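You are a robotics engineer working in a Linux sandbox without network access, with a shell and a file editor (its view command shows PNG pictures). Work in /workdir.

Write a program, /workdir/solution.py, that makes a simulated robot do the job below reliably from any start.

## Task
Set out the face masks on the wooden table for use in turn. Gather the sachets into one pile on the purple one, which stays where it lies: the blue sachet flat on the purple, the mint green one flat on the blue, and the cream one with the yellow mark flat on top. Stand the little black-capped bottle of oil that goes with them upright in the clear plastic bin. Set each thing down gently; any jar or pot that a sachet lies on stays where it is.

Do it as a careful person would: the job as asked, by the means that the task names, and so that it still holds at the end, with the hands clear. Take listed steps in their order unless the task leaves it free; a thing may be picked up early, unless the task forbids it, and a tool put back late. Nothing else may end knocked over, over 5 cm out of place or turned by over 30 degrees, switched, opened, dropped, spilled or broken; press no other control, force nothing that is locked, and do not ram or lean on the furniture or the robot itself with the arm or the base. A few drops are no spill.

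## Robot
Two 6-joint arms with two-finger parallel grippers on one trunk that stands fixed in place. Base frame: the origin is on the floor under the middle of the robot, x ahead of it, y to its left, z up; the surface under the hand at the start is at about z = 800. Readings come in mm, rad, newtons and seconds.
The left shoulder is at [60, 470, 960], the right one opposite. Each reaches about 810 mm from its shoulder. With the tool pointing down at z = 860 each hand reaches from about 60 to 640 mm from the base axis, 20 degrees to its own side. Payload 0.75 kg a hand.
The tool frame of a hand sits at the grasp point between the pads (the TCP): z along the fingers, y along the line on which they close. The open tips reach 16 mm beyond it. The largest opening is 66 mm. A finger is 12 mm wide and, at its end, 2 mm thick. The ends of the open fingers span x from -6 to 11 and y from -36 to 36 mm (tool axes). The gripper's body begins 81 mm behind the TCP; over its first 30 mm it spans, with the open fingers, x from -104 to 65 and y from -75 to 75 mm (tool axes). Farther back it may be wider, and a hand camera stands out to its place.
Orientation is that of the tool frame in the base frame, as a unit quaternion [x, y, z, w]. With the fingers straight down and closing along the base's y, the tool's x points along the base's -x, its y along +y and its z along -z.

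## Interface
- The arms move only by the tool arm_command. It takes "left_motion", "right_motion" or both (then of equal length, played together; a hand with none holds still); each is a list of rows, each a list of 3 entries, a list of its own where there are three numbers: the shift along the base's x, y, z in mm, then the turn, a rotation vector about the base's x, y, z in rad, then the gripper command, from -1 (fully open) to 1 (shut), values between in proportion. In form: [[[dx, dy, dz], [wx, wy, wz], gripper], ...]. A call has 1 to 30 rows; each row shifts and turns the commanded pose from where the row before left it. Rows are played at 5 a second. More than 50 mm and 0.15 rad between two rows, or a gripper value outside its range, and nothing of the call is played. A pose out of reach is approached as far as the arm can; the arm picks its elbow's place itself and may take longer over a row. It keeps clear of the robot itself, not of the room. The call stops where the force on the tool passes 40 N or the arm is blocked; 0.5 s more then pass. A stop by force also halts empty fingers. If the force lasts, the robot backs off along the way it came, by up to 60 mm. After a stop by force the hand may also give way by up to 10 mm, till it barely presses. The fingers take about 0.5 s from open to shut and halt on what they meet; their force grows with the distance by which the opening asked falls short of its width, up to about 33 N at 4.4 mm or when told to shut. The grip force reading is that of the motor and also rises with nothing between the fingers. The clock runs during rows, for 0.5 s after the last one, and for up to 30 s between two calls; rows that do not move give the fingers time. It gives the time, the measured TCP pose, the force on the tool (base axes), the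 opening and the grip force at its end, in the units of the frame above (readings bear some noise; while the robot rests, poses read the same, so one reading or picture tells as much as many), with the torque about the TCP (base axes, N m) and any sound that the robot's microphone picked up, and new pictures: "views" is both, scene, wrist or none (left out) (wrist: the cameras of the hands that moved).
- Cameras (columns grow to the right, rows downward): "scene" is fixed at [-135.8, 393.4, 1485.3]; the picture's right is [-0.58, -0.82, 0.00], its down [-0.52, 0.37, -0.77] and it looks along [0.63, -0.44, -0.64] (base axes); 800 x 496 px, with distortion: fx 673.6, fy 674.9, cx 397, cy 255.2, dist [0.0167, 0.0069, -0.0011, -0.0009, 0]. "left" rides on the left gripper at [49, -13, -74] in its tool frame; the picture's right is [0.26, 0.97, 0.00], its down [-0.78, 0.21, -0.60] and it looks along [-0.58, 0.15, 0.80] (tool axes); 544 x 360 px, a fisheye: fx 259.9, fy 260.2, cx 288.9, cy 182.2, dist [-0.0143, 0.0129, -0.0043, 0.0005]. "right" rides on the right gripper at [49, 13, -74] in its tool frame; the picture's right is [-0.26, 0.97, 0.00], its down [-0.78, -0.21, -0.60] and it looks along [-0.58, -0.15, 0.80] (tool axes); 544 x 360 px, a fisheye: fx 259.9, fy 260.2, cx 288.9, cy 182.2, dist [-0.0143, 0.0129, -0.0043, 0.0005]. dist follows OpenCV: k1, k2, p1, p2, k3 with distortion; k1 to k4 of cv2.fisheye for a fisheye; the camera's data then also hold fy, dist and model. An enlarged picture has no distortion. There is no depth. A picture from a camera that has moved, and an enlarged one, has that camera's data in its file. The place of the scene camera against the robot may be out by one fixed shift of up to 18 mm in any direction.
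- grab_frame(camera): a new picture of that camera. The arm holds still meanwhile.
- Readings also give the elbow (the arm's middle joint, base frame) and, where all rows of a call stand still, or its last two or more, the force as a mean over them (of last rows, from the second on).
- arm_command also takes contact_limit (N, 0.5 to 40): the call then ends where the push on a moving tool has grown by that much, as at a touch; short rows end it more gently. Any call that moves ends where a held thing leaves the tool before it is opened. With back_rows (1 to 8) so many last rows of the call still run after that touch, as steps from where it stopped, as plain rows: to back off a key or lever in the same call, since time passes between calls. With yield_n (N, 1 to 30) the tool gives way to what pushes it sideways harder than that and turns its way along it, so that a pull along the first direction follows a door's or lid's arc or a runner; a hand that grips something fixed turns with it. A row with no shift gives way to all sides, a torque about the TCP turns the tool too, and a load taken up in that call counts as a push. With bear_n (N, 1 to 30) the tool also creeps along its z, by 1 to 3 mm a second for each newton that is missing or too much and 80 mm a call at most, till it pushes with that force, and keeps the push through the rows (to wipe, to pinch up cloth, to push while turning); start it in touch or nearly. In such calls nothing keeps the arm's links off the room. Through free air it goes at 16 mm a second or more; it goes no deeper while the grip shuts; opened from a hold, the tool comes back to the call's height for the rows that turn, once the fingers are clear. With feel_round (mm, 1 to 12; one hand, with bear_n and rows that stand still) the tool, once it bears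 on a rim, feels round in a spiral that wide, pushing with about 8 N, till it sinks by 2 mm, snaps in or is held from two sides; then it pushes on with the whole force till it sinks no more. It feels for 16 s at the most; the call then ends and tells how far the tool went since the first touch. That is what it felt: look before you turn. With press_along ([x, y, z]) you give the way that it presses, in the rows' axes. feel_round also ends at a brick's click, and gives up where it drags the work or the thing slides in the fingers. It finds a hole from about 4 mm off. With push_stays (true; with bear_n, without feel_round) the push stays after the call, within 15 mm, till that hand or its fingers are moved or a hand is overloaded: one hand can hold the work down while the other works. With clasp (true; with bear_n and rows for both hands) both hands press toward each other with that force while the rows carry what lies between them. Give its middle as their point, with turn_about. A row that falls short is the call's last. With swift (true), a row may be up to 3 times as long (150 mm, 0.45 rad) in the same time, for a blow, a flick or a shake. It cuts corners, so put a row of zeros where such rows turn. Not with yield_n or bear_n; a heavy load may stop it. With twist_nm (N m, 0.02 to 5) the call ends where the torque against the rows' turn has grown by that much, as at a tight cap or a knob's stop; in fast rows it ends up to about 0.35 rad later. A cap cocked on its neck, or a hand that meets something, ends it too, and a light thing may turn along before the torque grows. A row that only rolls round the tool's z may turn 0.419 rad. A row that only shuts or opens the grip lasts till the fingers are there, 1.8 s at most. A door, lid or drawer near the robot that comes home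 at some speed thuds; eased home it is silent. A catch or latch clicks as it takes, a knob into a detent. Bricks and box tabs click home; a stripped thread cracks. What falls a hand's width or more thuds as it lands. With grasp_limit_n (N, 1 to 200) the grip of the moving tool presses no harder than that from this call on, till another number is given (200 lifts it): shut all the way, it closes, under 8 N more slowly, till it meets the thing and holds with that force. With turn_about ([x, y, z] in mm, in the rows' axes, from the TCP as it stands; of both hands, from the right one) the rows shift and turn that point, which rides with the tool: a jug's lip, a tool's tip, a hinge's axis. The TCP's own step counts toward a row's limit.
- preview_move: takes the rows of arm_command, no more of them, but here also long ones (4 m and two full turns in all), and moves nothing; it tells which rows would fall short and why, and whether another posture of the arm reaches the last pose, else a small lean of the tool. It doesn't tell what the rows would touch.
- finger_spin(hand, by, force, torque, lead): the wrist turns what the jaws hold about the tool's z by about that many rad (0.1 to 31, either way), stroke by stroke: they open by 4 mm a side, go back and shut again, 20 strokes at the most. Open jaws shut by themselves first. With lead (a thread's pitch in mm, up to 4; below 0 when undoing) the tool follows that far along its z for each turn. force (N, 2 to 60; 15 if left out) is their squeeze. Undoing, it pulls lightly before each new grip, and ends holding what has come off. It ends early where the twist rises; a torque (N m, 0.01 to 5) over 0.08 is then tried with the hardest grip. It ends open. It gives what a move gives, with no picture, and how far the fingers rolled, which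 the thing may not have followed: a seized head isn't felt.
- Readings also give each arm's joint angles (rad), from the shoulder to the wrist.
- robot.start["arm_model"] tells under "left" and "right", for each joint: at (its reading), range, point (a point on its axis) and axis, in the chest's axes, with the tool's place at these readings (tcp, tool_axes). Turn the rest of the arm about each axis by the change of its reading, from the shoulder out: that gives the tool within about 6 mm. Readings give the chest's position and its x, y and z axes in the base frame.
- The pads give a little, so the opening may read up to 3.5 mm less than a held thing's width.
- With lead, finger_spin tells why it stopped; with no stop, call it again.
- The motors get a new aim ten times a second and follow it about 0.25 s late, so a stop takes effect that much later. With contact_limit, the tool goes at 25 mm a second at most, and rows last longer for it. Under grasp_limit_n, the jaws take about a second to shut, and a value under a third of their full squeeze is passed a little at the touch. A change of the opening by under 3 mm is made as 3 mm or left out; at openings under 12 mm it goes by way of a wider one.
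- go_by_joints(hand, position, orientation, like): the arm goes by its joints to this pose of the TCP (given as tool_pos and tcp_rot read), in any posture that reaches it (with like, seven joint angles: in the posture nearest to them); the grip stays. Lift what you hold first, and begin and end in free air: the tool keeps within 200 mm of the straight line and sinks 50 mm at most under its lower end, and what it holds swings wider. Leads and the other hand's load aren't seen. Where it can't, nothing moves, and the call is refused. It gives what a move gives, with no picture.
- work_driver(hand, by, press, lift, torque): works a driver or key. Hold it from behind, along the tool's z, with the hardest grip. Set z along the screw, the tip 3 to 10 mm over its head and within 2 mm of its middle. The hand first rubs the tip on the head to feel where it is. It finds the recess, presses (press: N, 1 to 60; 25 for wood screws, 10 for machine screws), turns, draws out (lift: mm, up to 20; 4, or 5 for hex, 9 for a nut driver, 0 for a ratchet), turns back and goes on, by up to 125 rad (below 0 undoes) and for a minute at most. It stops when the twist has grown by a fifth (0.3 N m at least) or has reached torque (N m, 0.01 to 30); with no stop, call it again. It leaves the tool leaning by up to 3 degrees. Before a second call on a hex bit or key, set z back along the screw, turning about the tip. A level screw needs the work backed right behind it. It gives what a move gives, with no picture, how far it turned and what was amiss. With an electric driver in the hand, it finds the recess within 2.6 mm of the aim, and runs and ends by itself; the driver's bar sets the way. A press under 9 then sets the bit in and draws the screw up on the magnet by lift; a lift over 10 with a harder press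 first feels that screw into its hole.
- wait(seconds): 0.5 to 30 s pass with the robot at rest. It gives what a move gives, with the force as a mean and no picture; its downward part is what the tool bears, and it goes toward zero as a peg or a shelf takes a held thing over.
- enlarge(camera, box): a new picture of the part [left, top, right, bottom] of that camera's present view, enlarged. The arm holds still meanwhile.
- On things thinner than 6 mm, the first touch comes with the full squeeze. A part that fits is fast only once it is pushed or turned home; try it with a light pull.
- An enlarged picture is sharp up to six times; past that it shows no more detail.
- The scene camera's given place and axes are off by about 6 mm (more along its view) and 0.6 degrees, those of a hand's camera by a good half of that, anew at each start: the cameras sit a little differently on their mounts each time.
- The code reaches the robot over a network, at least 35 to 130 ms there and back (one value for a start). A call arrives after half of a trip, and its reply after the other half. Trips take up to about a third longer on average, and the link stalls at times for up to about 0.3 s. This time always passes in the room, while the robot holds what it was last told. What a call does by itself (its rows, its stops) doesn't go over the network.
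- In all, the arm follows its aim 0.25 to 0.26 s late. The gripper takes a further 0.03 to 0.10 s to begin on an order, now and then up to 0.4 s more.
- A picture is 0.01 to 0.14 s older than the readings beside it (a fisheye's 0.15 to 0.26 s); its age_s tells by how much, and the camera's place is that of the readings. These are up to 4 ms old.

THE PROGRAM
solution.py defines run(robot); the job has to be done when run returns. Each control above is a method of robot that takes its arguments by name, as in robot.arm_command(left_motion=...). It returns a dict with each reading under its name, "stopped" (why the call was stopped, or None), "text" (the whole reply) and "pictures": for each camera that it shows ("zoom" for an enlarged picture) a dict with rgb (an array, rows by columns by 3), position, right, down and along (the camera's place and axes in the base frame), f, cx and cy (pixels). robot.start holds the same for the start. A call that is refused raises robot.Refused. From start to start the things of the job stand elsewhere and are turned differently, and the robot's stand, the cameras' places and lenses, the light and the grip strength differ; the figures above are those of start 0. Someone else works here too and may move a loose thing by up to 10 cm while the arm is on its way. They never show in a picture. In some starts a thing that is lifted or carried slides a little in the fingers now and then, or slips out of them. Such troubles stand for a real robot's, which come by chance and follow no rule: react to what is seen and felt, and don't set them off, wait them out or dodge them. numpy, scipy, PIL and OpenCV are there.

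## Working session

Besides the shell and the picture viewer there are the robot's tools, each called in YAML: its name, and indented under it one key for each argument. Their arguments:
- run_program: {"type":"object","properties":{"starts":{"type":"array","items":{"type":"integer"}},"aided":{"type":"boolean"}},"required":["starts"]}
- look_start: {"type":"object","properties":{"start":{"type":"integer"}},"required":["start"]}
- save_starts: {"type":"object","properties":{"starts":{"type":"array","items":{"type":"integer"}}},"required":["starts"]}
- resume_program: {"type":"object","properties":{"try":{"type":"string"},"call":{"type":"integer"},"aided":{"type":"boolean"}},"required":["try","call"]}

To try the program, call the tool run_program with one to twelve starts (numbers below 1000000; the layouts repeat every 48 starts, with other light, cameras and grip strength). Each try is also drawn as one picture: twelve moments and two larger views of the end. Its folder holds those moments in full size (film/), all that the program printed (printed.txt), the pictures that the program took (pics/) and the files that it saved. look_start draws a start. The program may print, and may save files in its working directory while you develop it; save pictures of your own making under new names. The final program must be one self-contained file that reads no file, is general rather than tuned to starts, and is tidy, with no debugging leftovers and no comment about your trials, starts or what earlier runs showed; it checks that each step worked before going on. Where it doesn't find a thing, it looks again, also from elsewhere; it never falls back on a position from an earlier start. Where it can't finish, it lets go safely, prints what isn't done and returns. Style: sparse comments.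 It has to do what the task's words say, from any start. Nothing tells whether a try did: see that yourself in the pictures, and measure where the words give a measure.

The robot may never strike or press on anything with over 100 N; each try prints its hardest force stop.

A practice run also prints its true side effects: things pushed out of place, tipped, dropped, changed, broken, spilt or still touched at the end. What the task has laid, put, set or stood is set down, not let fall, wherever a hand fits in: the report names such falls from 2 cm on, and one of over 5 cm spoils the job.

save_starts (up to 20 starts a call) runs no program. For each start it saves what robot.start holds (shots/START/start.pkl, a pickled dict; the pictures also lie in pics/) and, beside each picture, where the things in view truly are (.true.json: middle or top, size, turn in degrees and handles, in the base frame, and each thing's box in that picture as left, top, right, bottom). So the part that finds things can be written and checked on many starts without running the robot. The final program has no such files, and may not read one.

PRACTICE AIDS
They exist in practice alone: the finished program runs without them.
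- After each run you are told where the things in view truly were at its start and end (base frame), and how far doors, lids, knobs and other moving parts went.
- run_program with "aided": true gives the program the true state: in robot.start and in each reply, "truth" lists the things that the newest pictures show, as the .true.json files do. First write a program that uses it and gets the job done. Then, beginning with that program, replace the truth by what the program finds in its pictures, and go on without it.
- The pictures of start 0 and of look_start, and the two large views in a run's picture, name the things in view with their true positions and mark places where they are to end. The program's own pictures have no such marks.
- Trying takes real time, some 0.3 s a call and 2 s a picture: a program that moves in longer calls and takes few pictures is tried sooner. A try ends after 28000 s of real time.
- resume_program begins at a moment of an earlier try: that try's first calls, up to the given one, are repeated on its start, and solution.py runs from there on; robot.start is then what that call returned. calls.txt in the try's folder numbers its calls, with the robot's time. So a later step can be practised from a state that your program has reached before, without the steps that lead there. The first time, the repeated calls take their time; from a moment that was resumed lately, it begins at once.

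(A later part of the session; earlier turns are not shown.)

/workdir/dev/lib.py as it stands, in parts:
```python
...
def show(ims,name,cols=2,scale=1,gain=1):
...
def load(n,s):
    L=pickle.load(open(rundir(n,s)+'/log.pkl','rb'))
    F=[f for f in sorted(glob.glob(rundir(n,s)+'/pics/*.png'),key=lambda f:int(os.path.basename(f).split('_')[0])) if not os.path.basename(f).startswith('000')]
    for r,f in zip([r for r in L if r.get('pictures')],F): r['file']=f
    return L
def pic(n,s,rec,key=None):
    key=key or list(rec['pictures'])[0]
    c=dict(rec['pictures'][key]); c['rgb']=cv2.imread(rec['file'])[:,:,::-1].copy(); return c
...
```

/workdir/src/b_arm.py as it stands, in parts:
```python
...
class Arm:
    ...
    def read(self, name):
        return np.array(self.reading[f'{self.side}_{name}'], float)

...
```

```bash
cd /workdir; cat dev/deep.py dev/soft.py dev/spy.py dev/hook.py dev/mk.sh dev/calls.py dev/lib.py
```

```text
_play=Arm.play
def play(self,aims,openings,**k):
    _play(self,aims,[max(o,1.6) for o in openings],**k)
    if self.opening==1.6: self.opening=0
Arm.play=play
DEEP=33.
def spans(angle):
    shares = np.abs(level(angle)[:2]) + 1e-9
    rim = min(*SACHET[:2] / shares, 95)
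    return rim, rim - DEEP, (SACHET[:2] - 4) @ shares + 4

def drawn_by(grasp):
    need=STAND_RADIUS+2.5-spans(grasp.angle)[1]
    return need if need>0 else 0

def pinch_way(grasp, place, back):
    heading, rim = place[3] + grasp.angle, spans(grasp.angle)[0]
    ahead = level(heading)
    across = ahead * np.sin(grasp.pitch) + UP * np.cos(grasp.pitch)
    pinch = place[:3] - ahead * back
    def lower_tip(forward, rise, opening):
        return waypoint(pinch + ahead * forward + UP * rise + across * opening / 2, heading, grasp.pitch, opening)
    inside = lower_tip(0, -8 - (rim - back) * np.tan(grasp.pitch - 5 * DEG) - .15 * (rim - SACHET[1]), 46)
    return np.array([shifted(inside, -ahead * (rim - back + 12)), inside, lower_tip(-1.5, 2, 26), lower_tip(1, .22 * (2*STAND_RADIUS), 14)])

def grasp_way(grasp, place):
    heading, (rim, back, front) = place[3] + grasp.angle, spans(grasp.angle)
    ahead = level(heading); d=drawn_by(grasp)
    first=pinch_way(grasp,place,back+d); inside=first[1]
    pinch = place[:3] - ahead * (back+d)
    hanging = waypoint(pinch + UP * (back + front + 36) + ahead * 20, heading, grasp.hang, 0)
    return np.array([within_reach(grasp.hold, shifted(first[0], UP * 130 - ahead * 25)),
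                     shifted(first[0], UP * 60 - ahead * 8), *first,
                     waypoint(pinch + UP * .7 * (back + d + STAND_RADIUS) + ahead * 14, heading, grasp.pitch + 16 * DEG, 0),
                     within_reach(grasp.hold, hanging), within_reach(grasp.hold, shifted(hanging, UP * max(carry_height(grasp) - hanging[2], 0)))])

def release_way(hold, last):
    ahead, pitch = level(last[3]), last[4]
    opened = np.r_[last[:3] + 12 * (ahead * np.sin(pitch) + UP * np.cos(pitch)), last[3:5], 24]
    drawn = shifted(opened, -ahead * (DEEP+4) - 12*UP)
    return np.array([last, opened, drawn, shifted(drawn, UP * 70 - ahead * 15), within_reach(hold, shifted(drawn, UP * 150 - ahead * 20))])

def measure(job,arm,hold,grasp,name,tag=''):
    TAP.grab_frame(camera=arm.side); pt=arm.point(hold); P=job.T0; tip=pt[:3]-job.dT
    W=[t for t in TAP.truth if 'sachet' in t['name'] and 'centre' in t and norm(np.array(t['centre'])-tip)<110 and ('corners' in t or t['centre'][2]>830)]
    if not W: print('?',end=' '); return
    t=min(W,key=lambda t:norm(np.array(t['centre'])-tip)); H=about(2,pt[3]); c=np.array(t['centre'])-tip; lat=H[:,1]; u=c-lat*(c@lat); u/=norm(u)
    if 'corners' in t:
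        C=np.array(t['corners'],float); V=np.linalg.svd(C-C.mean(0))[2]; e=V[0]; n=V[2]; u=np.cross(lat,n); u*=np.sign(u@c)
    else: e=level(np.radians(t['yaw']+90)); u=H[:,0]
    tw=wrap(np.arctan2(e@lat,e@u)+grasp.angle,np.pi)/DEG
    print('%s%d/%d/%d^%d'%(tag,round(tw),round(np.hypot(c@u,c@lat)-spans(grasp.angle)[1]),round(c@lat),round(np.arctan2(-u[2],u@H[:,0])/DEG-pt[4]/DEG)),end=' ')

def pick(self, name, grasp):
    def way(): return grasp_way(grasp, self.world[name])
    arm, hold = self.begin(grasp.hold, way()[0]), grasp.hold
    for step in range(3):
        self.look(arm, watch=name if step<2 else None, doubtful=True)
        if step==1:
            P=self.world[name]; t=min([t for t in TAP.truth if 'sachet' in t['name'] and 'centre' in t],key=lambda t:norm(np.array(t['centre'])-P[:3])); self.T0=np.array(t['centre']); self.dT=P[:3]-self.T0
        arm.go(hold, way()[step:step + 2], 12 if step < 2 else 8, exact=step > 0)
    W=way(); place=self.world[name]; d=drawn_by(grasp); ahead=level(W[0][3])
    self.stands.setdefault(name, stand_under(place)); self.forget(name)
    if d:
        arm.go(hold, W[3:6], 4); arm.grip(0,1); arm.pause()
        second=pinch_way(grasp,place-np.r_[ahead*d,0],spans(grasp.angle)[1])
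        a=closed(W[5]); b=shifted(a,-ahead*(d+1)-6*UP)
        arm.go(hold,[a,b],4); arm.go(hold,[b,shifted(W[4],-ahead*d),shifted(second[1],-ahead*d),second[1]],4,exact=True)
        measure(self,arm,hold,grasp,name,'D')
        arm.go(hold,second[1:],4)
    else: arm.go(hold, W[3:6], 4)
    arm.grip(0,1); arm.pause(); print('w%.1f'%arm.read('width'),end=' ')
    lift=W[5:]; self.load, lift[0, 5] = grasp, 0
    measure(self,arm,hold,grasp,name)
    arm.go(hold, lift); measure(self,arm,hold,grasp,name)
Job.pick=pick
_lay=Job.lay
def lay(self,name,l):
    g=self.load; arm=self.convey(lay_way(g,l,self.pile(len(self.piled)))[0][0]); measure(self,arm,g.hold,g,name); _lay(self,name,l)
Job.lay=lay
TRIES=1; NEAT=999; PILED=999
Job.stand_bottle=lambda self: None

def measure(job,arm,hold,grasp,name,tag=''):
    TAP.grab_frame(camera=arm.side); pt=arm.point(hold); P=job.T0; tip=pt[:3]-job.dT
    W=[t for t in TAP.truth if 'sachet' in t['name'] and 'centre' in t and norm(np.array(t['centre'])-tip)<110 and ('corners' in t or t['centre'][2]>830)]
    if not W: print('?',end=' '); return
    t=min(W,key=lambda t:norm(np.array(t['centre'])-tip)); H=about(2,pt[3]); c=np.array(t['centre'])-tip; lat=H[:,1]; u=c-lat*(c@lat); u/=norm(u)
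    if 'corners' in t:
        C=np.array(t['corners'],float); e=max([C[1]-C[0]+C[2]-C[3],C[2]-C[1]+C[3]-C[0]],key=norm); n=np.cross(C[1]-C[0],C[2]-C[1]); n/=norm(n); u=np.cross(lat,n); u*=np.sign(u@c)
    else: e=level(np.radians(t['yaw']+90)); u=H[:,0]
    tw=wrap(np.arctan2(e@lat,e@u)+grasp.angle,np.pi)/DEG
    print('%s%d/%d/%d^%d'%(tag,round(tw),round(np.hypot(c@u,c@lat)-spans(grasp.angle)[1]),round(c@lat),round(np.arctan2(-u[2],u@H[:,0])/DEG-pt[4]/DEG)),end=' ')


GAP=[0.]
GAPS={'blue':1.6,'mint':0.6,'cream':1.1}
_play=Arm.play
def play(self,aims,openings,**k):
    _play(self,aims,[max(o,GAP[0]) for o in openings],**k)
    if self.opening==GAP[0]: self.opening=0
Arm.play=play
def pick(self, name, grasp):
    def way(): return grasp_way(grasp, self.world[name])
    arm, hold = self.begin(grasp.hold, way()[0]), grasp.hold
    GAP[0]=GAPS[name]
    for step in range(3):
        self.look(arm, watch=name, doubtful=True)
        if step==1:
            P=self.world[name]; t=min([t for t in TAP.truth if 'sachet' in t['name'] and 'centre' in t],key=lambda t:norm(np.array(t['centre'])-P[:3])); self.T0=np.array(t['centre']); self.dT=P[:3]-self.T0
        arm.go(hold, way()[step:step + 2], 12 if step < 2 else 8, exact=step > 0)
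    W=way(); place=self.world[name]
    self.stands.setdefault(name, stand_under(place)); self.forget(name)
    arm.go(hold, W[3:6], 4)
    arm.grip(0,1); arm.pause(); print('w%.1f/%d'%(arm.read('width'),arm.read('finger_force')),end=' ')
    lift=W[5:]; self.load, lift[0, 5] = grasp, 0
    measure(self,arm,hold,grasp,name)
    arm.go(hold, lift); measure(self,arm,hold,grasp,name)
Job.pick=pick
_lay=Job.lay
def lay(self,name,l):
    g=self.load; hi=lay_way(g,l,self.pile(len(self.piled)))[0][0]; arm=self.convey(hi); measure(self,arm,g.hold,g,name)
    for i in range(1):
        b=within_reach(g.hold,hi+[-50,50,0,0,0,0]); arm.go(g.hold,[hi,b,hi],20); measure(self,arm,g.hold,g,name,'T')
    for i in range(1):
        b=within_reach(g.hold,np.r_[hi[:4],75*DEG,0]); arm.go(g.hold,[hi,b,hi],20); measure(self,arm,g.hold,g,name,'P')
    print('w%.1f/%d'%(arm.read('width'),arm.read('finger_force')),end=' ')
    _lay(self,name,l)
Job.lay=lay
NEAT=999; PILED=999; TRIES=1
Job.stand_bottle=lambda self: None


def _spy():
    S=type('S',(),{})()
    def wrapm(cls,name,before=None,after=None):
        f=getattr(cls,name)
        def g(self,*a,**k):
            if before: before(self,*a,**k)
            r=f(self,*a,**k)
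            if after: after(self,r,*a,**k)
            return r
        setattr(cls,name,g)
    def look(self,r,arm,**kw):
        w=self.world
        TAP.mark('look',side=arm.side,kw=dict(kw),ok=bool(r),mean=w.mean.copy(),known=set(w.known),slack=self.shots[-1].slack,spread=w.spread.copy())
        if kw.get('watch') and not r and not kw.get('doubtful'): print('<%s?%d>'%(kw['watch'][:2],TAP.n),end='')
    wrapm(Job,'look',after=look)
    wrapm(Job,'survey',after=lambda self,r: print('views',len(self.shots),end=''))
    def pick(self,name,g):
        print('\n'+name[:2],'%s%s f%d p%d'%(g.hold.side[0],'u' if g.hold.roll*OUTWARD[g.hold.side]<0 else 'd',round(g.angle/DEG)%180,round(g.pitch/DEG)),end=' ')
        TAP.mark('pick',name=name,grasp=tuple(g[1:]))
    wrapm(Job,'pick',pick)
    def lay(self,name,l):
        S.job=self; S.h=self.world['purple'][3]+l.turn; S.g=self.load; S.yaw=S.h-self.load.angle; S.first=True
        print('>%+d p%d/%d s%d'%(round(wrap(S.h)/DEG),round(l.pitch/DEG),round(l.hang/DEG),l.slide),end=' ')
    wrapm(Job,'lay',lay)
    def check(self,r,name):
        e=((self.world[name]-self.pile(len(self.piled)-1))[:3]@about(2,S.h))[:2]; tw=wrap(self.world[name][3]-S.yaw,np.pi)/DEG
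        print('(%d %d t%d)'%(*e.round(),round(tw)),end=' ')
        if S.first: TAP.mark('laid',name=name,e=e,tw=tw,angle=S.g.angle,side=S.g.hold.side,roll=S.g.hold.roll)
        S.first=False
    wrapm(Job,'check_sachet',after=check)
    wrapm(Job,'take_bottle',lambda self,r: print('\nbottle %s p%d'%(r.hold.side[0],round(r.pitch/DEG)),end=' '),lambda self,_,r: print('w%.1f'%self.arms[r.hold.side].read('width'),end=' '))
    wrapm(Arm,'lower',after=lambda self,r,*a: print('w%.1f dz%.0f'%(self.read('width'),r),end=' '))
    def go(self,r,hold,way,*a,**k):
        if k.get('exact') and len(way)>5:
            self.shoot()
            if 'measure' in globals(): measure(S.job,self,hold,S.g,'','|')
            TAP.mark('layend',side=self.side,point=self.point(hold),grasp=(hold.roll,)+tuple(S.g[1:]),mean=S.job.world.mean.copy(),known=set(S.job.world.known),piled=list(S.job.piled),aslack=self.slack.copy(),slack=S.job.shots[-1].slack,way=np.array(way))
    wrapm(Arm,'go',after=go)
    def begin(self,r,hold,point):
        if point[5]==0: print('[%s%d]'%(hold.side[0],round(point[4]/DEG)),end='')
    wrapm(Job,'begin',after=begin)
    wrapm(Job,'back_off',lambda self: print('@%d'%TAP.n,end=' '))
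_spy()


import pickle as _pk, time as _time, traceback as _tb
class _Tap:
    def __init__(s, robot):
        s._r = robot; s.start = robot.start; s.Refused = robot.Refused; s.log = []; s.n = 0; s.truth = robot.start.get('truth')
    def mark(s, tag, **kw): s.log.append(dict(call='mark', tag=tag, n=s.n, **kw))
    def __getattr__(s, name):
        f = getattr(s._r, name)
        def call(**kw):
            r = f(**kw); s.n += 1
            d = {k: v for k, v in r.items() if k != 'pictures'}
            d['pictures'] = {c: {k: v for k, v in p.items() if k != 'rgb'} for c, p in (r.get('pictures') or {}).items()}
            d.update(call=name, kw=kw, n=s.n); s.log.append(d)
            if r.get('truth'): s.truth = r['truth']
            return r
        return call
_run = run
def run(robot):
    global TAP
    np.set_printoptions(suppress=True, precision=2, linewidth=200)
    TAP = _Tap(robot); TAP.mark('start', **{k: v for k, v in robot.start.items() if k not in ('pictures', 'arm_model', 'text')})
    try: _run(TAP)
    except Trouble as e: print('TROUBLE',TAP.n,e)
    except Exception: print(_tb.format_exc()[-900:])
    finally: _pk.dump(TAP.log, open('log.pkl', 'wb'))
#!/bin/bash
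cd /workdir; cat src/[a-y]_*.py "$@" dev/hook.py > solution.py; python -m py_compile solution.py
exec(open('/workdir/dev/lib.py').read())
n,s,a,b=map(int,sys.argv[1:5]); sd=sys.argv[5]
for r in load(n,s):
    if a<=r['n']<=b and sd+'_tool_pos' in r:
        M=r['kw'].get(sd+'_motion',[]); R=Rotation.from_quat(r[sd+'_tcp_rot']).as_matrix()
        print(r['n'],r['call'][:4],len(M),'t%.1f'%r['time'],np.round(r[sd+'_tool_pos']),'p%d'%np.degrees(np.arcsin(-R[2,2])),'F',np.round(r[sd+'_ft_force']),'w',r[sd+'_width'],r[sd+'_finger_force'],np.round(np.sum([x[0] for x in M],0)) if M else '',(r['stopped'] or '')[:70],*[l[:90] for l in r['text'].split('\n') if 'sound' in l or 'hear' in l])
import glob,json,pickle,time,os,sys
for f in sorted(glob.glob('/workdir/src/[a-y]_*.py')): exec(compile(open(f).read(),f,'exec'))
np.set_printoptions(suppress=True,precision=2,linewidth=170)
def name_truth(T):
    o={}; S=sorted({(tuple(t['centre']),t['yaw']) for t in T if t['name']=='face mask sachet' and 'centre' in t and 'yaw' in t})
    for c,y in S:
        n='blue' if c[2]>880 else 'purple' if c[2]<820 else 'mint' if 'cream' in o else 'cream'
        o[n]=np.array([c[0],c[1],c[2]+.5,np.radians(y+90)])
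    for t in T:
        if 'centre' not in t: continue
        if t['name']=='oil dropper bottle': o['bottle']=np.array([*t['centre'],0.])
        if t['name']=='clear organiser bin': o['bin']=np.array([*t['centre'],np.radians(t['yaw']+90)])
    return o
def truth(s):
    T=[]
    for c in ['scene','left','right']: T+=[t for t in json.load(open(f'/workdir/shots/{s%48}/pics/000_{c}.true.json'))['things'] if 'centre' in t]
    return name_truth(T)
def start(s): return pickle.load(open(f'/workdir/shots/{s}/start.pkl','rb'))
def show(ims,name,cols=2,scale=1,gain=1):
    ims=[np.clip(i.astype(float)*gain,0,255).astype(np.uint8) for i in ims]
    ims=[np.dstack([i]*3) if i.ndim==2 else i for i in ims]
    H=max(i.shape[0] for i in ims); W=max(i.shape[1] for i in ims)
    ims=[cv2.copyMakeBorder(i,0,H-i.shape[0],0,W-i.shape[1],cv2.BORDER_CONSTANT) for i in ims]
    while len(ims)%cols: ims.append(ims[0]*0)
    im=np.vstack([np.hstack(ims[i:i+cols]) for i in range(0,len(ims),cols)])
    if scale!=1: im=cv2.resize(im,None,fx=scale,fy=scale,interpolation=cv2.INTER_AREA)
    cv2.imwrite(f'/workdir/view/{name}.png',im[:,:,::-1])
def rundir(n,s): return f'/workdir/runs/{int(n):03d}_start{s}'
def load(n,s):
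    L=pickle.load(open(rundir(n,s)+'/log.pkl','rb'))
    F=[f for f in sorted(glob.glob(rundir(n,s)+'/pics/*.png'),key=lambda f:int(os.path.basename(f).split('_')[0])) if not os.path.basename(f).startswith('000')]
    for r,f in zip([r for r in L if r.get('pictures')],F): r['file']=f
    return L
def pic(n,s,rec,key=None):
    key=key or list(rec['pictures'])[0]
    c=dict(rec['pictures'][key]); c['rgb']=cv2.imread(rec['file'])[:,:,::-1].copy(); return c
class FakeArm(Arm):
    def __init__(s,side,reading): s.side=side; s.reading=reading
def shots_of(n,s):
    L=load(n,s); out=[]; last=None
    for i,r in enumerate(L):
        if 'left_tool_pos' in r: last=r
        if r['call'] in('grab_frame','enlarge'):
            nx=L[i+1] if i+1<len(L) and L[i+1]['call']=='mark' else {}
            out.append((r,last,nx))
    return out
def scatter(series,title='',W=520,H=340,xl=None,yl=None):
    im=np.full((H,W,3),255,np.uint8); A=np.concatenate([np.array(p,float).reshape(-1,2) for p,c in series])
    xl=xl or (A[:,0].min(),A[:,0].max()+1e-9); yl=yl or (A[:,1].min(),A[:,1].max()+1e-9)
    f=lambda x,y:(int(40+(x-xl[0])/(xl[1]-xl[0])*(W-50)),int(H-20-(y-yl[0])/(yl[1]-yl[0])*(H-40)))
    for t in np.linspace(0,1,6):
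        x=xl[0]+t*(xl[1]-xl[0]); y=yl[0]+t*(yl[1]-yl[0])
        cv2.line(im,f(x,yl[0]),f(x,yl[1]),(225,)*3); cv2.line(im,f(xl[0],y),f(xl[1],y),(225,)*3)
        cv2.putText(im,'%.3g'%x,(f(x,0)[0]-14,H-5),0,.38,(0,0,0)); cv2.putText(im,'%.3g'%y,(1,f(0,y)[1]+4),0,.38,(0,0,0))
    for p,c in series:
        for x,y in np.array(p,float).reshape(-1,2): cv2.circle(im,f(x,y),2,c,-1)
    cv2.putText(im,title,(45,14),0,.5,(0,0,0)); return im
def why(hold,way,solids):
    way=refine(way,20,.15); j,span=inverse(hold.side,*poses(hold,way))
    elbow,wrist,axes=links(hold.side,j); tcp=wrist+HAND*axes[...,2]
    finger=FINGER+np.multiply.outer(way[:,5]/2,[0,1,0])[:,None]
    fingers=np.concatenate([finger,finger*[1,-1,1]],1)@np.swapaxes(axes,1,2)+tcp[:,None]; body=BODY[hold.side]@np.swapaxes(axes,1,2)+tcp[:,None]
    m=np.minimum(j-LOW,HIGH-j).min(0)
    return 'jump %.2f span %d q5 %.2f lim %.2f(j%d) table %d body %d fing %d arm %d'%(np.abs(np.diff(j,axis=0)).max() if len(j)>1 else 0,span.max(),j[:,4].min(),m.min(),m.argmin(),body[...,2].min()-TABLE,clearance(body,solids),clearance(fingers,solids),clearance(np.linspace(wrist,elbow,8)-40*UP,solids))
def scene(s,n='blue'):
    W=truth(s); i=ORDER.index(n)
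    base=[PLATFORM,cylinder(W['bottle'],16,83),Solid(W['bin'],BIN,15.)]+[Solid(W[k],SACHET,8.) for k in ORDER[i+1:]]
    st={k:cylinder(W[k],37,W[k][2]-802.5) for k in ORDER[1:]}
    return W,base+[v for k,v in st.items() if k!=n],base+list(st.values())
def replay(n,s):
    job=Job.__new__(Job); job.world,job.shots,job.hints,job.stands,job.piled=World(),[],{},{},['purple']
    for r,last,nx in shots_of(n,s):
        sd=list(r['pictures'])[0]; arm=FakeArm(sd,last); arm.shoot=lambda: Shot(pic(n,s,r),arm)
        job.look(arm,seek=ORDER if len(job.shots)<7 else ())
        yield job,job.shots[-1],r
```

```bash
cd /workdir; export OMP_NUM_THREADS=1 OPENBLAS_NUM_THREADS=1; for s in 11 31; do cat runs/030_start$s/printed.txt | cut -c1-400; python dev/calls.py 30 $s 20 70 $([ $s = 11 ] && echo left || echo right); done; ls runs | grep 030; ls runs/030_start11 runs/030_start11/film
```

```text
views 5
bl ld f144 p20 w1.8 -1/1/0^-4 Setback: the left arm stopped: stopped in row 4 (left hand): the held thing left the tool; the commanded pose is now the measured one
@36 Not done: the blue sachet is not on the pile; the mint sachet is not on the pile; the cream sachet is not on the pile
20 arm_ 0 t45.5 [ 286.  539. 1104.] p79 F [3. 2. 1.] w 65.9 0.0  
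21 arm_ 25 t51.1 [ 309.   71. 1029.] p22 F [-0. -2.  4.] w 44.9 0.1 [  23. -470.  -79.] 
22 wait 0 t52.3 [ 308.   70. 1028.] p22 F [ 1. -2.  5.] w 44.9 0.0  
24 arm_ 7 t54.8 [325.  69. 957.] p22 F [ 1. -4.  6.] w 44.9 0.1 [ 19.   1. -71.] 
25 wait 0 t56.0 [325.  70. 956.] p22 F [ 1. -4.  6.] w 44.9 0.1  
27 arm_ 6 t58.2 [334.  69. 896.] p22 F [-5. 12.  6.] w 44.9 0.0 [ 10.  -6. -56.] 
28 arm_ 1 t59.1 [334.  67. 897.] p22 F [-6. 12.  6.] w 44.9 0.1 [-1. -2.  1.] 
29 wait 0 t60.2 [335.  67. 897.] p22 F [-5. 10.  6.] w 44.9 0.0  
31 arm_ 6 t62.4 [368.  38. 897.] p22 F [-7. 12.  3.] w 44.9 0.3 [ 36. -28.   0.] 
32 arm_ 7 t64.4 [364.  40. 919.] p22 F [ -2.   3. -10.] w 14.3 0.0 [-6.  0. 42.] 
33 arm_ 1 t65.5 [365.  40. 920.] p22 F [-0.  3. -8.] w 1.7 3.6 [0. 0. 0.] 
34 wait 0 t66.7 [364.  40. 921.] p22 F [ 1. -1. -1.] w 1.8 3.2  
36 arm_ 30 t68.6 [365.  36. 936.] p27 F [ 2. -2.  2.] w 1.4 2.6 [ -4.  -7. 167.] stopped in row 4 (left hand): the held thing left the tool; the comman
37 arm_ 16 t72.5 [ 367.   32. 1074.] p28 F [ 2.  1. -9.] w 2.0 2.9 [  0.   0. 155.] 
38 go_b 0 t73.4 [ 367.   33. 1078.] p30 F [-2. 11. -8.] w 2.0 2.7  
39 arm_ 22 t78.5 [ 620.  174. 1086.] p24 F [-19.   6.  -5.] w 2.0 2.9 [255. 144.   5.] 
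40 arm_ 3 t79.7 [ 621.  174. 1078.] p25 F [ 4. -2.  6.] w 2.0 2.9 [ -2.  -0. -16.] 
41 arm_ 3 t81.0 [ 620.  175. 1072.] p25 F [ 4. -2.  7.] w 2.0 3.6 [ 0.  0. -7.] 
42 arm_ 3 t82.2 [ 620.  176. 1065.] p25 F [ 4. -2.  6.] w 2.0 3.2 [ 0.  0. -7.] 
43 arm_ 3 t83.4 [ 620.  176. 1057.] p25 F [ 3. -1.  6.] w 2.0 3.4 [ 0.  0. -7.] 
44 arm_ 3 t84.7 [ 620.  176. 1050.] p25 F [ 4. -1.  7.] w 2.0 3.4 [ 0.  0. -7.] 
45 arm_ 3 t85.9 [ 622.  176. 1043.] p25 F [ 4. -1.  6.] w 2.0 3.3 [ 0.  0. -7.] 
46 arm_ 3 t87.2 [ 622.  176. 1036.] p25 F [ 3. -1.  5.] w 2.0 2.7 [ 0.  0. -7.] 
47 arm_ 3 t88.5 [ 622.  178. 1028.] p25 F [2. 2. 4.] w 2.0 2.9 [ 0.  0. -7.] 
48 arm_ 3 t89.8 [ 622.  177. 1022.] p25 F [4. 0. 3.] w 2.0 3.4 [ 0.  0. -7.] 
49 arm_ 3 t91.0 [ 622.  178. 1014.] p25 F [2. 1. 5.] w 2.0 2.4 [ 0.  0. -7.] 
50 arm_ 3 t92.2 [ 622.  179. 1008.] p25 F [3. 1. 4.] w 2.0 3.3 [ 0.  0. -7.] 
51 arm_ 3 t93.5 [ 623.  179. 1000.] p25 F [ 2. -0.  2.] w 2.0 3.0 [ 1.  3. -8.] 
52 arm_ 3 t94.7 [624. 182. 991.] p26 F [2. 2. 3.] w 2.0 3.1 [-0.  0. -8.] 
53 arm_ 3 t95.9 [623. 182. 984.] p26 F [2. 1. 1.] w 2.0 3.2 [-0.  0. -8.] 
54 arm_ 1 t97.3 [623. 182. 983.] p26 F [-0.  0.  2.] w 4.1 0.5 [0. 0. 0.] 
55 arm_ 6 t99.3 [623. 182. 982.] p26 F [-1. -0.  2.] w 58.2 0.1 [0. 0. 0.] 
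56 arm_ 17 t103.4 [ 627.  181. 1080.] p29 F [ -2.   2. -10.] w 58.2 0.0 [  0.   0. 130.] 
57 arm_ 20 t108.1 [ 288.  538. 1103.] p79 F [10.  2.  7.] w 64.3 0.0 [-339.  357.   -9.] 
views 7
bl ru f90 p20 D1/-5/0^-22 w1.7 1/5/0^-3 Setback: the right arm stopped: stopped in row 5 (right hand): the held thing left the tool; the commanded pose is now the measured one
@48 Not done: the blue sachet is not on the pile; the mint sachet is not on the pile; the cream sachet is not on the pile
20 arm_ 8 t43.1 [ 195. -307. 1151.] p88 F [7. 7. 7.] w 65.9 0.0 [-226.  -61.   14.] 
21 wait 0 t44.1 [ 194. -308. 1150.] p88 F [7. 8. 7.] w 65.9 0.1  
23 arm_ 14 t48.9 [ 286. -539. 1104.] p80 F [10. -2.  7.] w 65.9 0.2 [  94. -229.  -44.] 
24 arm_ 0 t52.6 [ 286. -539. 1104.] p80 F [ 7. -2.  5.] w 65.9 0.1  
25 wait 0 t53.7 [ 286. -539. 1104.] p80 F [ 6. -1.  4.] w 65.9 0.1  
27 arm_ 0 t64.6 [ 286. -539. 1104.] p80 F [ 4. -1.  1.] w 65.9 0.2  
28 arm_ 15 t68.1 [ 272. -305. 1046.] p19 F [-0. -2.  6.] w 46.9 0.1 [-13. 236. -63.] 
29 wait 0 t69.2 [ 272. -305. 1046.] p18 F [ 2. -3.  4.] w 46.9 0.0  
31 arm_ 7 t71.5 [ 271. -285.  978.] p19 F [ 1. -2.  6.] w 46.9 0.0 [ -0.  19. -71.] 
32 wait 0 t72.6 [ 271. -284.  977.] p19 F [ 0. -3.  6.] w 46.9 0.1  
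34 arm_ 6 t74.7 [ 273. -277.  918.] p19 F [ 1. -2.  7.] w 46.9 0.0 [  1.   8. -60.] 
35 wait 0 t75.7 [ 273. -277.  916.] p19 F [ 2. -2.  7.] w 46.9 0.0  
37 arm_ 4 t77.3 [ 274. -247.  915.] p19 F [-8. -3.  3.] w 46.9 0.1 [ 5. 32.  1.] 
38 arm_ 5 t78.9 [ 274. -251.  927.] p19 F [  1.   1. -11.] w 14.1 0.1 [-1. -5. 20.] 
39 arm_ 1 t80.5 [ 274. -250.  930.] p19 F [ 7. -1. -4.] w 2.1 1.0 [0. 0. 0.] 
40 wait 0 t81.6 [ 274. -250.  930.] p19 F [ 8. -0. -4.] w 2.1 1.3  
41 arm_ 5 t83.1 [ 274. -267.  923.] p18 F [1. 3. 5.] w 2.1 0.6 [ -3. -17. -13.] 
42 arm_ 8 t85.2 [ 274. -246.  911.] p19 F [-8. -4.  5.] w 46.2 0.0 [  4.  22. -11.] 
44 arm_ 6 t87.0 [ 274. -251.  929.] p18 F [  0.  -1. -12.] w 14.4 0.0 [-1. -5. 24.] 
45 arm_ 1 t88.2 [ 275. -251.  929.] p18 F [-2.  1. -2.] w 1.7 3.0 [0. 0. 0.] 
46 wait 0 t89.2 [ 275. -251.  930.] p18 F [-2.  1. -1.] w 1.7 3.3  
48 arm_ 22 t91.2 [ 274. -242.  954.] p30 F [-4.  2.  1.] w 1.7 3.4 [-6. 26. 99.] stopped in row 5 (right hand): the held thing left the tool; the comma
49 arm_ 8 t93.3 [ 274. -240. 1016.] p30 F [  3.   2. -10.] w 1.7 2.9 [ 0.  0. 71.] 
50 go_b 0 t94.1 [ 274. -241. 1026.] p31 F [  2.   2. -10.] w 1.7 2.5  
51 arm_ 21 t98.9 [ 549.  -44. 1014.] p31 F [-23. -12.   0.] w 1.7 2.6 [273. 197. -11.] 
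52 arm_ 3 t100.6 [ 549.  -44. 1004.] p31 F [-13.  -5.  -4.] w 1.7 3.5 [  0.   1. -14.] stopped in row 3 (right hand): the held thing left the tool; the comma
53 arm_ 1 t102.2 [ 549.  -45. 1004.] p32 F [-13.  -7.  -4.] w 3.4 0.3 [0. 0. 0.] 
54 arm_ 6 t105.6 [ 550.  -45. 1004.] p32 F [-3. -1. -1.] w 57.6 0.0 [0. 0. 0.] 
55 arm_ 17 t108.8 [ 550.  -44. 1100.] p31 F [-4. -1. -0.] w 57.6 0.0 [  0.   0. 130.] 
56 go_b 0 t110.1 [ 540.  -54. 1078.] p33 F [30. 15.  7.] w 57.6 0.1  
57 arm_ 16 t113.8 [ 291. -541. 1106.] p79 F [10. -1.  6.] w 63.5 0.0 [-251. -482.   -1.] 
030_start11
030_start25
030_start29
030_start31
030_start6
030_start9
runs/030_start11:
calls.txt
film
film.png
log.pkl
pics
printed.txt
solution.py

runs/030_start11/film:
00_0s.png
01_6s.png
02_21s.png
03_27s.png
04_45s.png
05_51s.png
06_64s.png
07_72s.png
08_85s.png
09_90s.png
10_103s.png
11_108s.png
```

View /workdir/runs/030_start31/film.png

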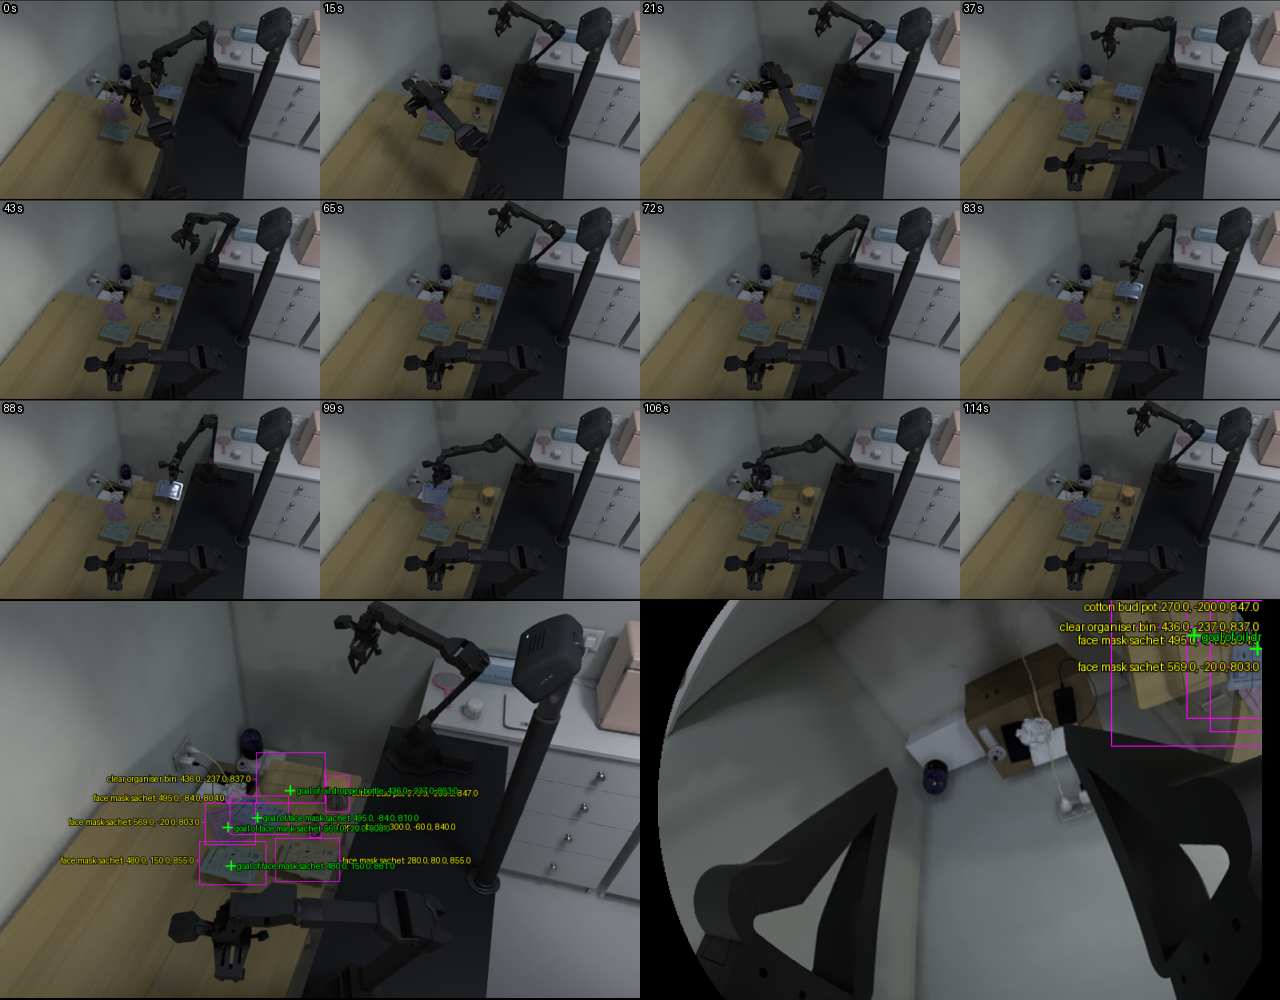

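```bash
cd /workdir; grep -l grasp_limit runs/*/solution.py | cut -d/ -f2 | tr '\n' ' '; echo; grep -h grasp_limit runs/*/solution.py | sort | uniq -c | sort -rn | head; for d in runs/030_* runs/029_* runs/028_*; do echo $d; cat $d/printed.txt | cut -c1-250; done
```

```text
011_start15 011_start17 011_start19 011_start5 019_start21 019_start29 
      4         A.grip(A.g,1,5,grasp_limit_n=lim); snap('shut')
      2         arm.grip(0, grasp_limit_n=PINCH_FORCE[name])
runs/030_start11
views 5
bl ld f144 p20 w1.8 -1/1/0^-4 Setback: the left arm stopped: stopped in row 4 (left hand): the held thing left the tool; the commanded pose is now the measured one
@36 Not done: the blue sachet is not on the pile; the mint sachet is not on the pile; the cream sachet is not on the pile
runs/030_start25
views 5
bl ru f90 p20 D-2/-4/-2^-23 w1.4 -1/5/-1^-5 2/8/-1^1 >+19 p47/48 s20 6/12/7^7 |7/9/8^-28 (-1 4 t6) 
mi lu f90 p20 D1/-4/2^-22 w1.8 1/4/3^-6 1/3/3^3 >-72 p38/40 s0 2/6/3^8 |2/4/1^-18 (-6 0 t1) 
cr lu f90 p20 D0/-5/3^-22 w1.6 1/3/2^-5 3/3/4^3 >-21 p47/48 s0 -1/3/1^8 |1/3/1^-23 (-6 1 t0) Done: the sachets are piled and the bottle stands in the bin.
runs/030_start29
views 5
bl ru f90 p20 D7/-3/5^-21 w1.9 5/6/6^-3 6/7/6^2 >+34 p38/40 s45 5/6/5^10 |4/6/3^-17 (5 6 t3) 
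mi lu f102 p20 D2/-3/0^-22 w1.5 3/6/0^-5 8/7/5^4 >-66 p38/40 s0 8/7/2^10 |11/5/2^-17 (-2 4 t12) 
cr lu f90 p20 D-2/-4/-1^-22 w1.1 -3/5/-2^-5 2/7/2^2 >-66 p38/40 s0 0/10/-2^8 |-1/10/-5^-17 (-2 -3 t0) Done: the sachets are piled and the bottle stands in the bin.
runs/030_start31
views 7
bl ru f90 p20 D1/-5/0^-22 w1.7 1/5/0^-3 Setback: the right arm stopped: stopped in row 5 (right hand): the held thing left the tool; the commanded pose is now the measured one
@48 Not done: the blue sachet is not on the pile; the mint sachet is not on the pile; the cream sachet is not on the pile
runs/030_start6
views 5
bl ld f0 p20 w1.8 -1/2/-1^-4 -1/1/-3^8 >+43 p57/57 s0 0/2/-2^13 |-1/1/-3^-38 (0 -1 t-1) 
mi lu f114 p20 D5/-3/1^-21 w1.4 6/7/1^-5 39/3/1^-11 >-77 p57/57 s0 5/6/2^6 |7/5/1^-33 (2 -2 t10) 
cr lu f90 p20 D-2/-3/-2^-21 w2.1 -1/7/-2^-4 0/6/0^3 >-67 p38/70 s0 0/6/0^3 |0/8/-1^-16 (1 -1 t0) Done: the sachets are piled and the bottle stands in the bin.
runs/030_start9
views 5
bl ru f90 p20 D-3/-3/-2^-23 w1.8 -4/7/-2^-4 5/9/5^3 >+38 p47/48 s45 6/9/7^7 |4/7/2^-25 (10 6 t3) 
mi lu f78 p29 D-2/-6/2^-30 w1.8 -5/6/0^-9 -5/6/1^1 >-82 p57/57 s0 -5/8/0^4 |-8/7/-1^-32 (-6 -1 t-6) 
cr lu f90 p20 D0/-4/0^-21 w1.8 0/3/0^-6 0/5/0^3 >-62 p38/40 s0 1/7/-1^9 |0/4/-2^-16 (0 -2 t0) Done: the sachets are piled and the bottle stands in the bin.
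runs/029_start11
views 5
bl ld f144 p20 w2.0/4 0/3/2^-1 49/-64/1^-71 >-9 p47/48 s0 56/-58/-14^110 T57/-62/-11^110 P52/-65/-5^-63 w2.0/3 |16/1/20^-36 (-32 16 t19) 
mi lu f102 p20 w0.8/33 3/5/0^-1 18/-27/-11^88 >-69 p47/48 s0 -5/8/-8^18 T4/7/0^17 P10/5/7^16 w0.7/33 |36/-10/-12^-49 (1 4 t20) 
cr lu f90 p20 w1.3/33 0/3/-1^-7 -2/3/-5^1 >-58 p38/40 s0 -1/8/-12^8 T-2/8/-13^8 P-2/8/-14^7 w1.4/32 |-7/10/-16^-21 (-3 -4 t-5) Done: the sachets are piled and the bottle stands in the bin.
runs/029_start25
views 5
bl ru f90 p20 w1.0/0 1/4/1^-4 -7/8/-6^7 >+18 p47/48 s20 -5/11/1^17 T-6/11/1^16 P-6/11/1^17 w1.8/3 |-5/7/2^-33 (12 -1 t-4) 
mi lu f90 p20 w1.0/33 -2/2/-2^-7 -1/4/-8^8 >-22 p47/48 s0 -12/6/-17^19 T-14/7/-19^18 P-12/7/-17^20 w0.8/33 |-6/6/-10^-31 (-1 -11 t-5) 
cr lu f90 p20 w1.0/32 -5/2/-4^-4 -1/4/-7^8 >-21 p47/48 s0 -11/5/-9^16 T-11/5/-8^17 P-6/3/-5^17 w1.0/32 |-6/1/-6^-30 (-1 -6 t-7) Done: the sachets are piled and the bottle stands in the bin.
runs/029_start29
views 5
bl ru f78 p20 w1.7/0 -2/4/1^-4 -14/-28/1^88 >+34 p38/40 s45 0/3/1^20 T1/4/2^21 P-1/3/0^21 w1.7/1 |-5/0/-3^-21 (-6 -3 t-6) 
mi lu f102 p20 w1.5/33 3/4/-1^-5 28/3/-5^-10 >-66 p38/40 s0 -2/9/-5^22 T1/8/-3^22 P2/8/-3^22 w1.1/32 |4/6/-3^-22 (-1 -3 t4) 
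cr lu f90 p20 w0.4/32 1/2/0^-5 -3/4/-2^7 >-66 p38/40 s0 -11/8/-13^20 T-15/8/-18^21 P-10/8/-13^21 w0.8/32 |-15/9/-19^-24 (-2 -18 t-13) Done: the sachets are piled and the bottle stands in the bin.
runs/029_start31
views 7
bl ru f90 p20 w1.9/1 0/2/2^-2 -1/2/1^8 >+21 p47/48 s0 1/2/3^17 T2/2/3^17 P0/2/1^17 w1.9/0 |-1/-1/-1^-29 (0 1 t-2) 
mi ru f78 p20 w0.9/33 16/6/16^-6 -17/-16/22^93 >+31 p47/48 s0 -2/6/13^20 T-24/-15/24^113 P15/6/17^16 w0.8/33 |-12/4/-11^-29 (-5 -7 t-13) 
cr lu f90 p20 w0.8/33 -1/4/0^-7 -1/4/1^7 >-29 p47/48 s20 -9/8/-8^17 T-4/6/-4^19 P-5/6/-4^18 w0.6/33 |-2/5/-2^-28 (-3 0 t1) Done: the sachets are piled and the bottle stands in the bin.
runs/029_start6
views 5
bl ld f14 p20 w1.8/1 4/-16/12^-4 2/-17/10^1 >+3 p57/57 s0 2/-17/10^9 T2/-16/10^9 P2/-16/9^9 w1.8/1 |3/-18/12^-35 (-17 11 t2) 
mi lu f90 p20 w0.7/32 0/3/1^-2 -10/4/-7^6 >-97 p57/57 s0 -14/5/-14^13 T-18/5/-11^13 P6/-18/-22^104 w0.9/33 |-12/3/0^-38 (5 -4 t-9) 
cr lu f90 p20 w0.9/33 0/2/0^-3 4/3/-11^7 >-97 p57/57 s0 8/-8/-31^100 T15/-9/-30^108 P-13/-9/-30^-57 w0.7/32 |-42/7/-32^-29 <cr?142>(0 -39 t-42) Done: the sachets are piled and the bottle stands in the bin.
runs/028_start25
views 5
bl ru f90 p20 w4.2/0 1/3/0^-5 ? >+18 p47/48 s20 ? ? ? ? ? ? w4.6/0 ? <bl?63>Setback: the blue sachet is not to be seen
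@123 Not done: the blue sachet is not on the pile; the mint sachet is not on the pile; the cream sachet is not on the pile
runs/028_start8
views 5
bl lu f102 p20 w3.2/0 0/3/-3^-2 31/2/-4^-6 >-5 p57/57 s0 2/4/1^13 W-4/4/0^14 T2/5/-1^13 T2/4/-1^13 P-3/6/1^14 P-4/6/0^14 w3.2/0 |0/-1/5^-41 (11 0 t3) 
mi lu f90 p20 w2.9/0 0/4/1^-4 -3/4/-2^10 >+5 p57/57 s0 -5/7/-3^15 W-5/6/-4^15 T-4/6/-3^16 T-4/5/-2^15 P-4/6/-2^14 P-4/5/-2^15 w2.9/0 |0/6/2^-39 (-2 2 t-1) 
cr lu f90 p20 w2.2/1 2/3/3^-5 -4/4/-2^8 >+5 p57/57 s0 -7/6/-3^14 W-7/7/-2^14 T-8/7/-3^15 T-8/8/-4^14 P-7/7/-3^13 P-6/9/-2^14 w2.3/0 |-6/7/-2^-39 (1 -5 t-5) Done: the sachets are piled and the bottle stands in the bin.
runs/028_start9
views 5
bl lu f102 p20 w4.0/0 2/4/-2^-2 4/3/0^8 >-62 p57/57 s0 2/7/-2^15 W0/8/-5^15 T-1/8/-5^15 T-1/7/-4^15 P7/9/-5^13 P-2/8/-5^15 w4.0/0 |2/9/-1^-42 (9 2 t4) 
mi lu f90 p20 w2.2/0 -1/3/0^-4 6/6/-9^2 >-72 p57/57 s0 -7/8/-8^15 W-5/8/-5^15 T-4/9/-5^16 T-2/11/-4^16 P-2/10/-3^15 P-1/9/-3^15 w2.5/0 |-2/10/-4^-42 (3 -4 t-1) 
cr lu f90 p20 w2.2/1 0/1/2^-6 0/3/2^9 >-62 p38/40 s0 -3/3/1^22 W-5/4/-2^22 T-5/4/-2^23 T-5/4/-1^23 P-7/6/-3^21 P-2/8/1^22 w2.2/1 |1/6/2^-22 (6 3 t2) Done: the sachets are piled and the bottle stands in the bin.
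```

```bash
cd /workdir; export OMP_NUM_THREADS=1 OPENBLAS_NUM_THREADS=1; cp -r src dev/src_030; cat > dev/heldpics.py <<'E'
exec(open('/workdir/dev/lib.py').read())
ims=[]
for n,s in [(30,6),(30,25),(30,9),(29,11),(28,25)]:
    L=load(n,s); name=None
    for i,r in enumerate(L):
        if r['call']=='mark' and r['tag']=='pick': name=r['name']; g=r['grasp']; k=0
        if r['call']=='mark' and r['tag']=='look' and r['kw'].get('watch') and name and r['kw']['watch']!=name and k<1:
            k+=1; q=L[i-1]; im=pic(n,s,q)['rgb']; cv2.putText(im,f'{n} {s} {name} {q["n"]}',(5,20),0,.6,(255,255,0),2); ims.append(im)
show(ims[:12],'a',4,.62,1.3)
E
python dev/heldpics.py
```

```text
(no output)
```

View /workdir/view/a.png

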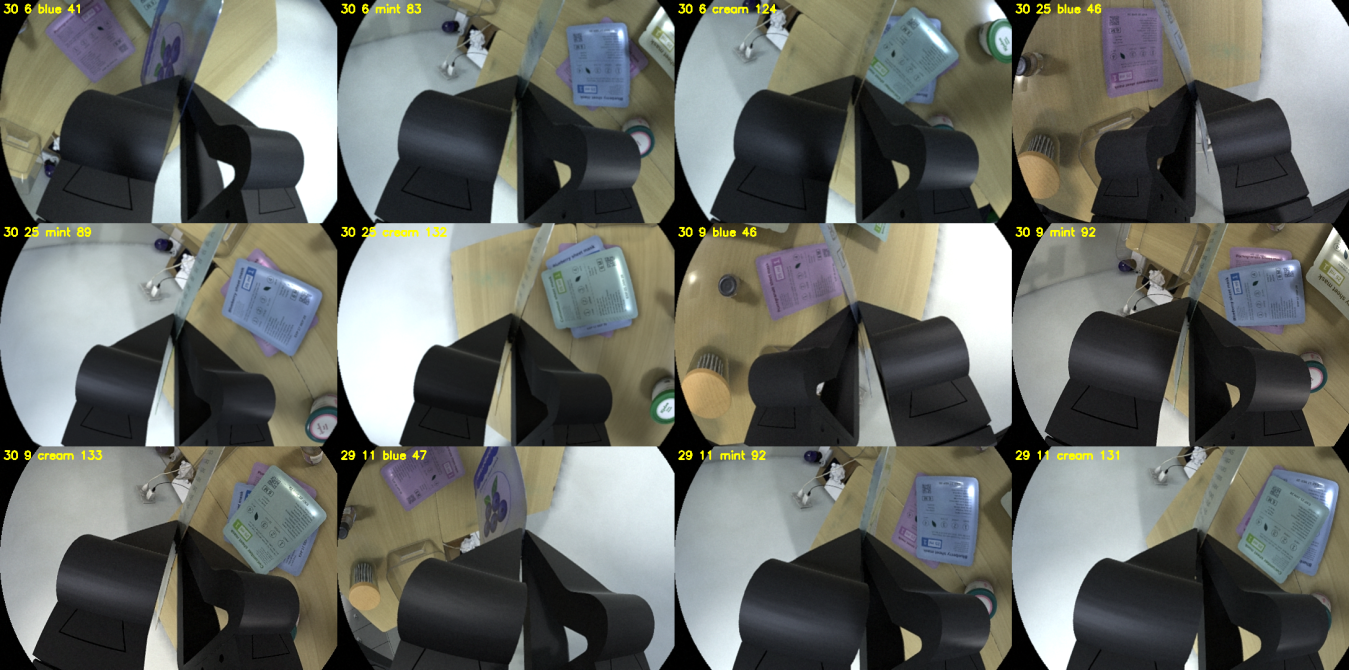

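```bash
cd /workdir; export OMP_NUM_THREADS=1 OPENBLAS_NUM_THREADS=1; grep -n PINCH_FORCE runs/019_start21/solution.py; cat runs/019_start21/printed.txt runs/019_start29/printed.txt | cut -c1-300; python dev/calls.py 19 29 28 50 right | cut -c1-150
```

```text
819:PINCH_FORCE = dict(blue=6, mint=3, cream=12)
963:        arm.grip(0, grasp_limit_n=PINCH_FORCE[name])
bl lu f102 p20/70 [slip 4 side 12] > -88 p57/57 s0 seen 9 25 true 9 25 tw 21
mi lu f90 p20/70 [slip 3 side 1] > -108 p57/57 s0 seen 2 -8 true 3 -9 tw -4
cr lu f90 p20/70 [slip 7 side 4] > -108 p57/57 s0 seen -4 -6 true -4 -6 tw -8
bl ru f90 p20/70 [slip 6 side 23] > +24 p38/40 s45 seen 1 15 true 2 16 tw 22
mi lu f102 p20/70 [slip 6 side 1] > -66 p38/40 s0 seen -1 2 true -1 3 tw 8
cr lu f90 p20/70 [slip 3 side -1] > -66 p38/40 s0 seen -8 -19 true -7 -19 tw -16
29 arm_ 6 t55.7 [ 425. -171.  916.] p18 F [ 4. -1.  5.] w 46.0 0.1 [  0.   7. -60.] 
30 wait 0 t56.7 [ 424. -171.  915.] p18 F [ 3. -1.  5.] w 46.0 0.1  
32 arm_ 4 t58.5 [ 424. -140.  915.] p18 F [-13.  -7.   4.] w 46.0 0.0 [ 4. 33.  3.] 
34 arm_ 2 t59.5 [ 425. -144.  918.] p19 F [13.  8. -8.] w 26.0 0.1 [-2. -8. 17.] 
36 arm_ 3 t60.7 [ 424. -145.  928.] p19 F [  2.   1. -10.] w 14.1 0.1 [ 1.  2. 12.] 
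38 arm_ 4 t62.6 [ 424. -145.  928.] p19 F [ 3.  1. -2.] w 1.5 7.5 [0. 0. 0.] 
39 wait 0 t63.7 [ 424. -145.  928.] p19 F [ 4.  2. -3.] w 1.5 7.4  
41 arm_ 3 t64.9 [ 423. -138.  945.] p26 F [-2. -4. -9.] w 1.3 7.5 [-1.  9. 19.] 
43 arm_ 3 t66.2 [ 422. -131.  962.] p34 F [-2. -2. -9.] w 1.9 9.4 [-2.  7. 18.] 
45 arm_ 3 t67.6 [ 421. -127.  984.] p43 F [ -2.  -1. -10.] w 1.9 7.2 [-3.  3. 22.] 
47 arm_ 3 t68.8 [ 420. -124. 1005.] p51 F [-12.  -8.  -6.] w 1.9 6.7 [-0.  3.  8.] 
49 arm_ 3 t70.0 [ 419. -121. 1024.] p60 F [-16. -12.  -6.] w 1.7 6.3 [-1.  3. 17.] 
```

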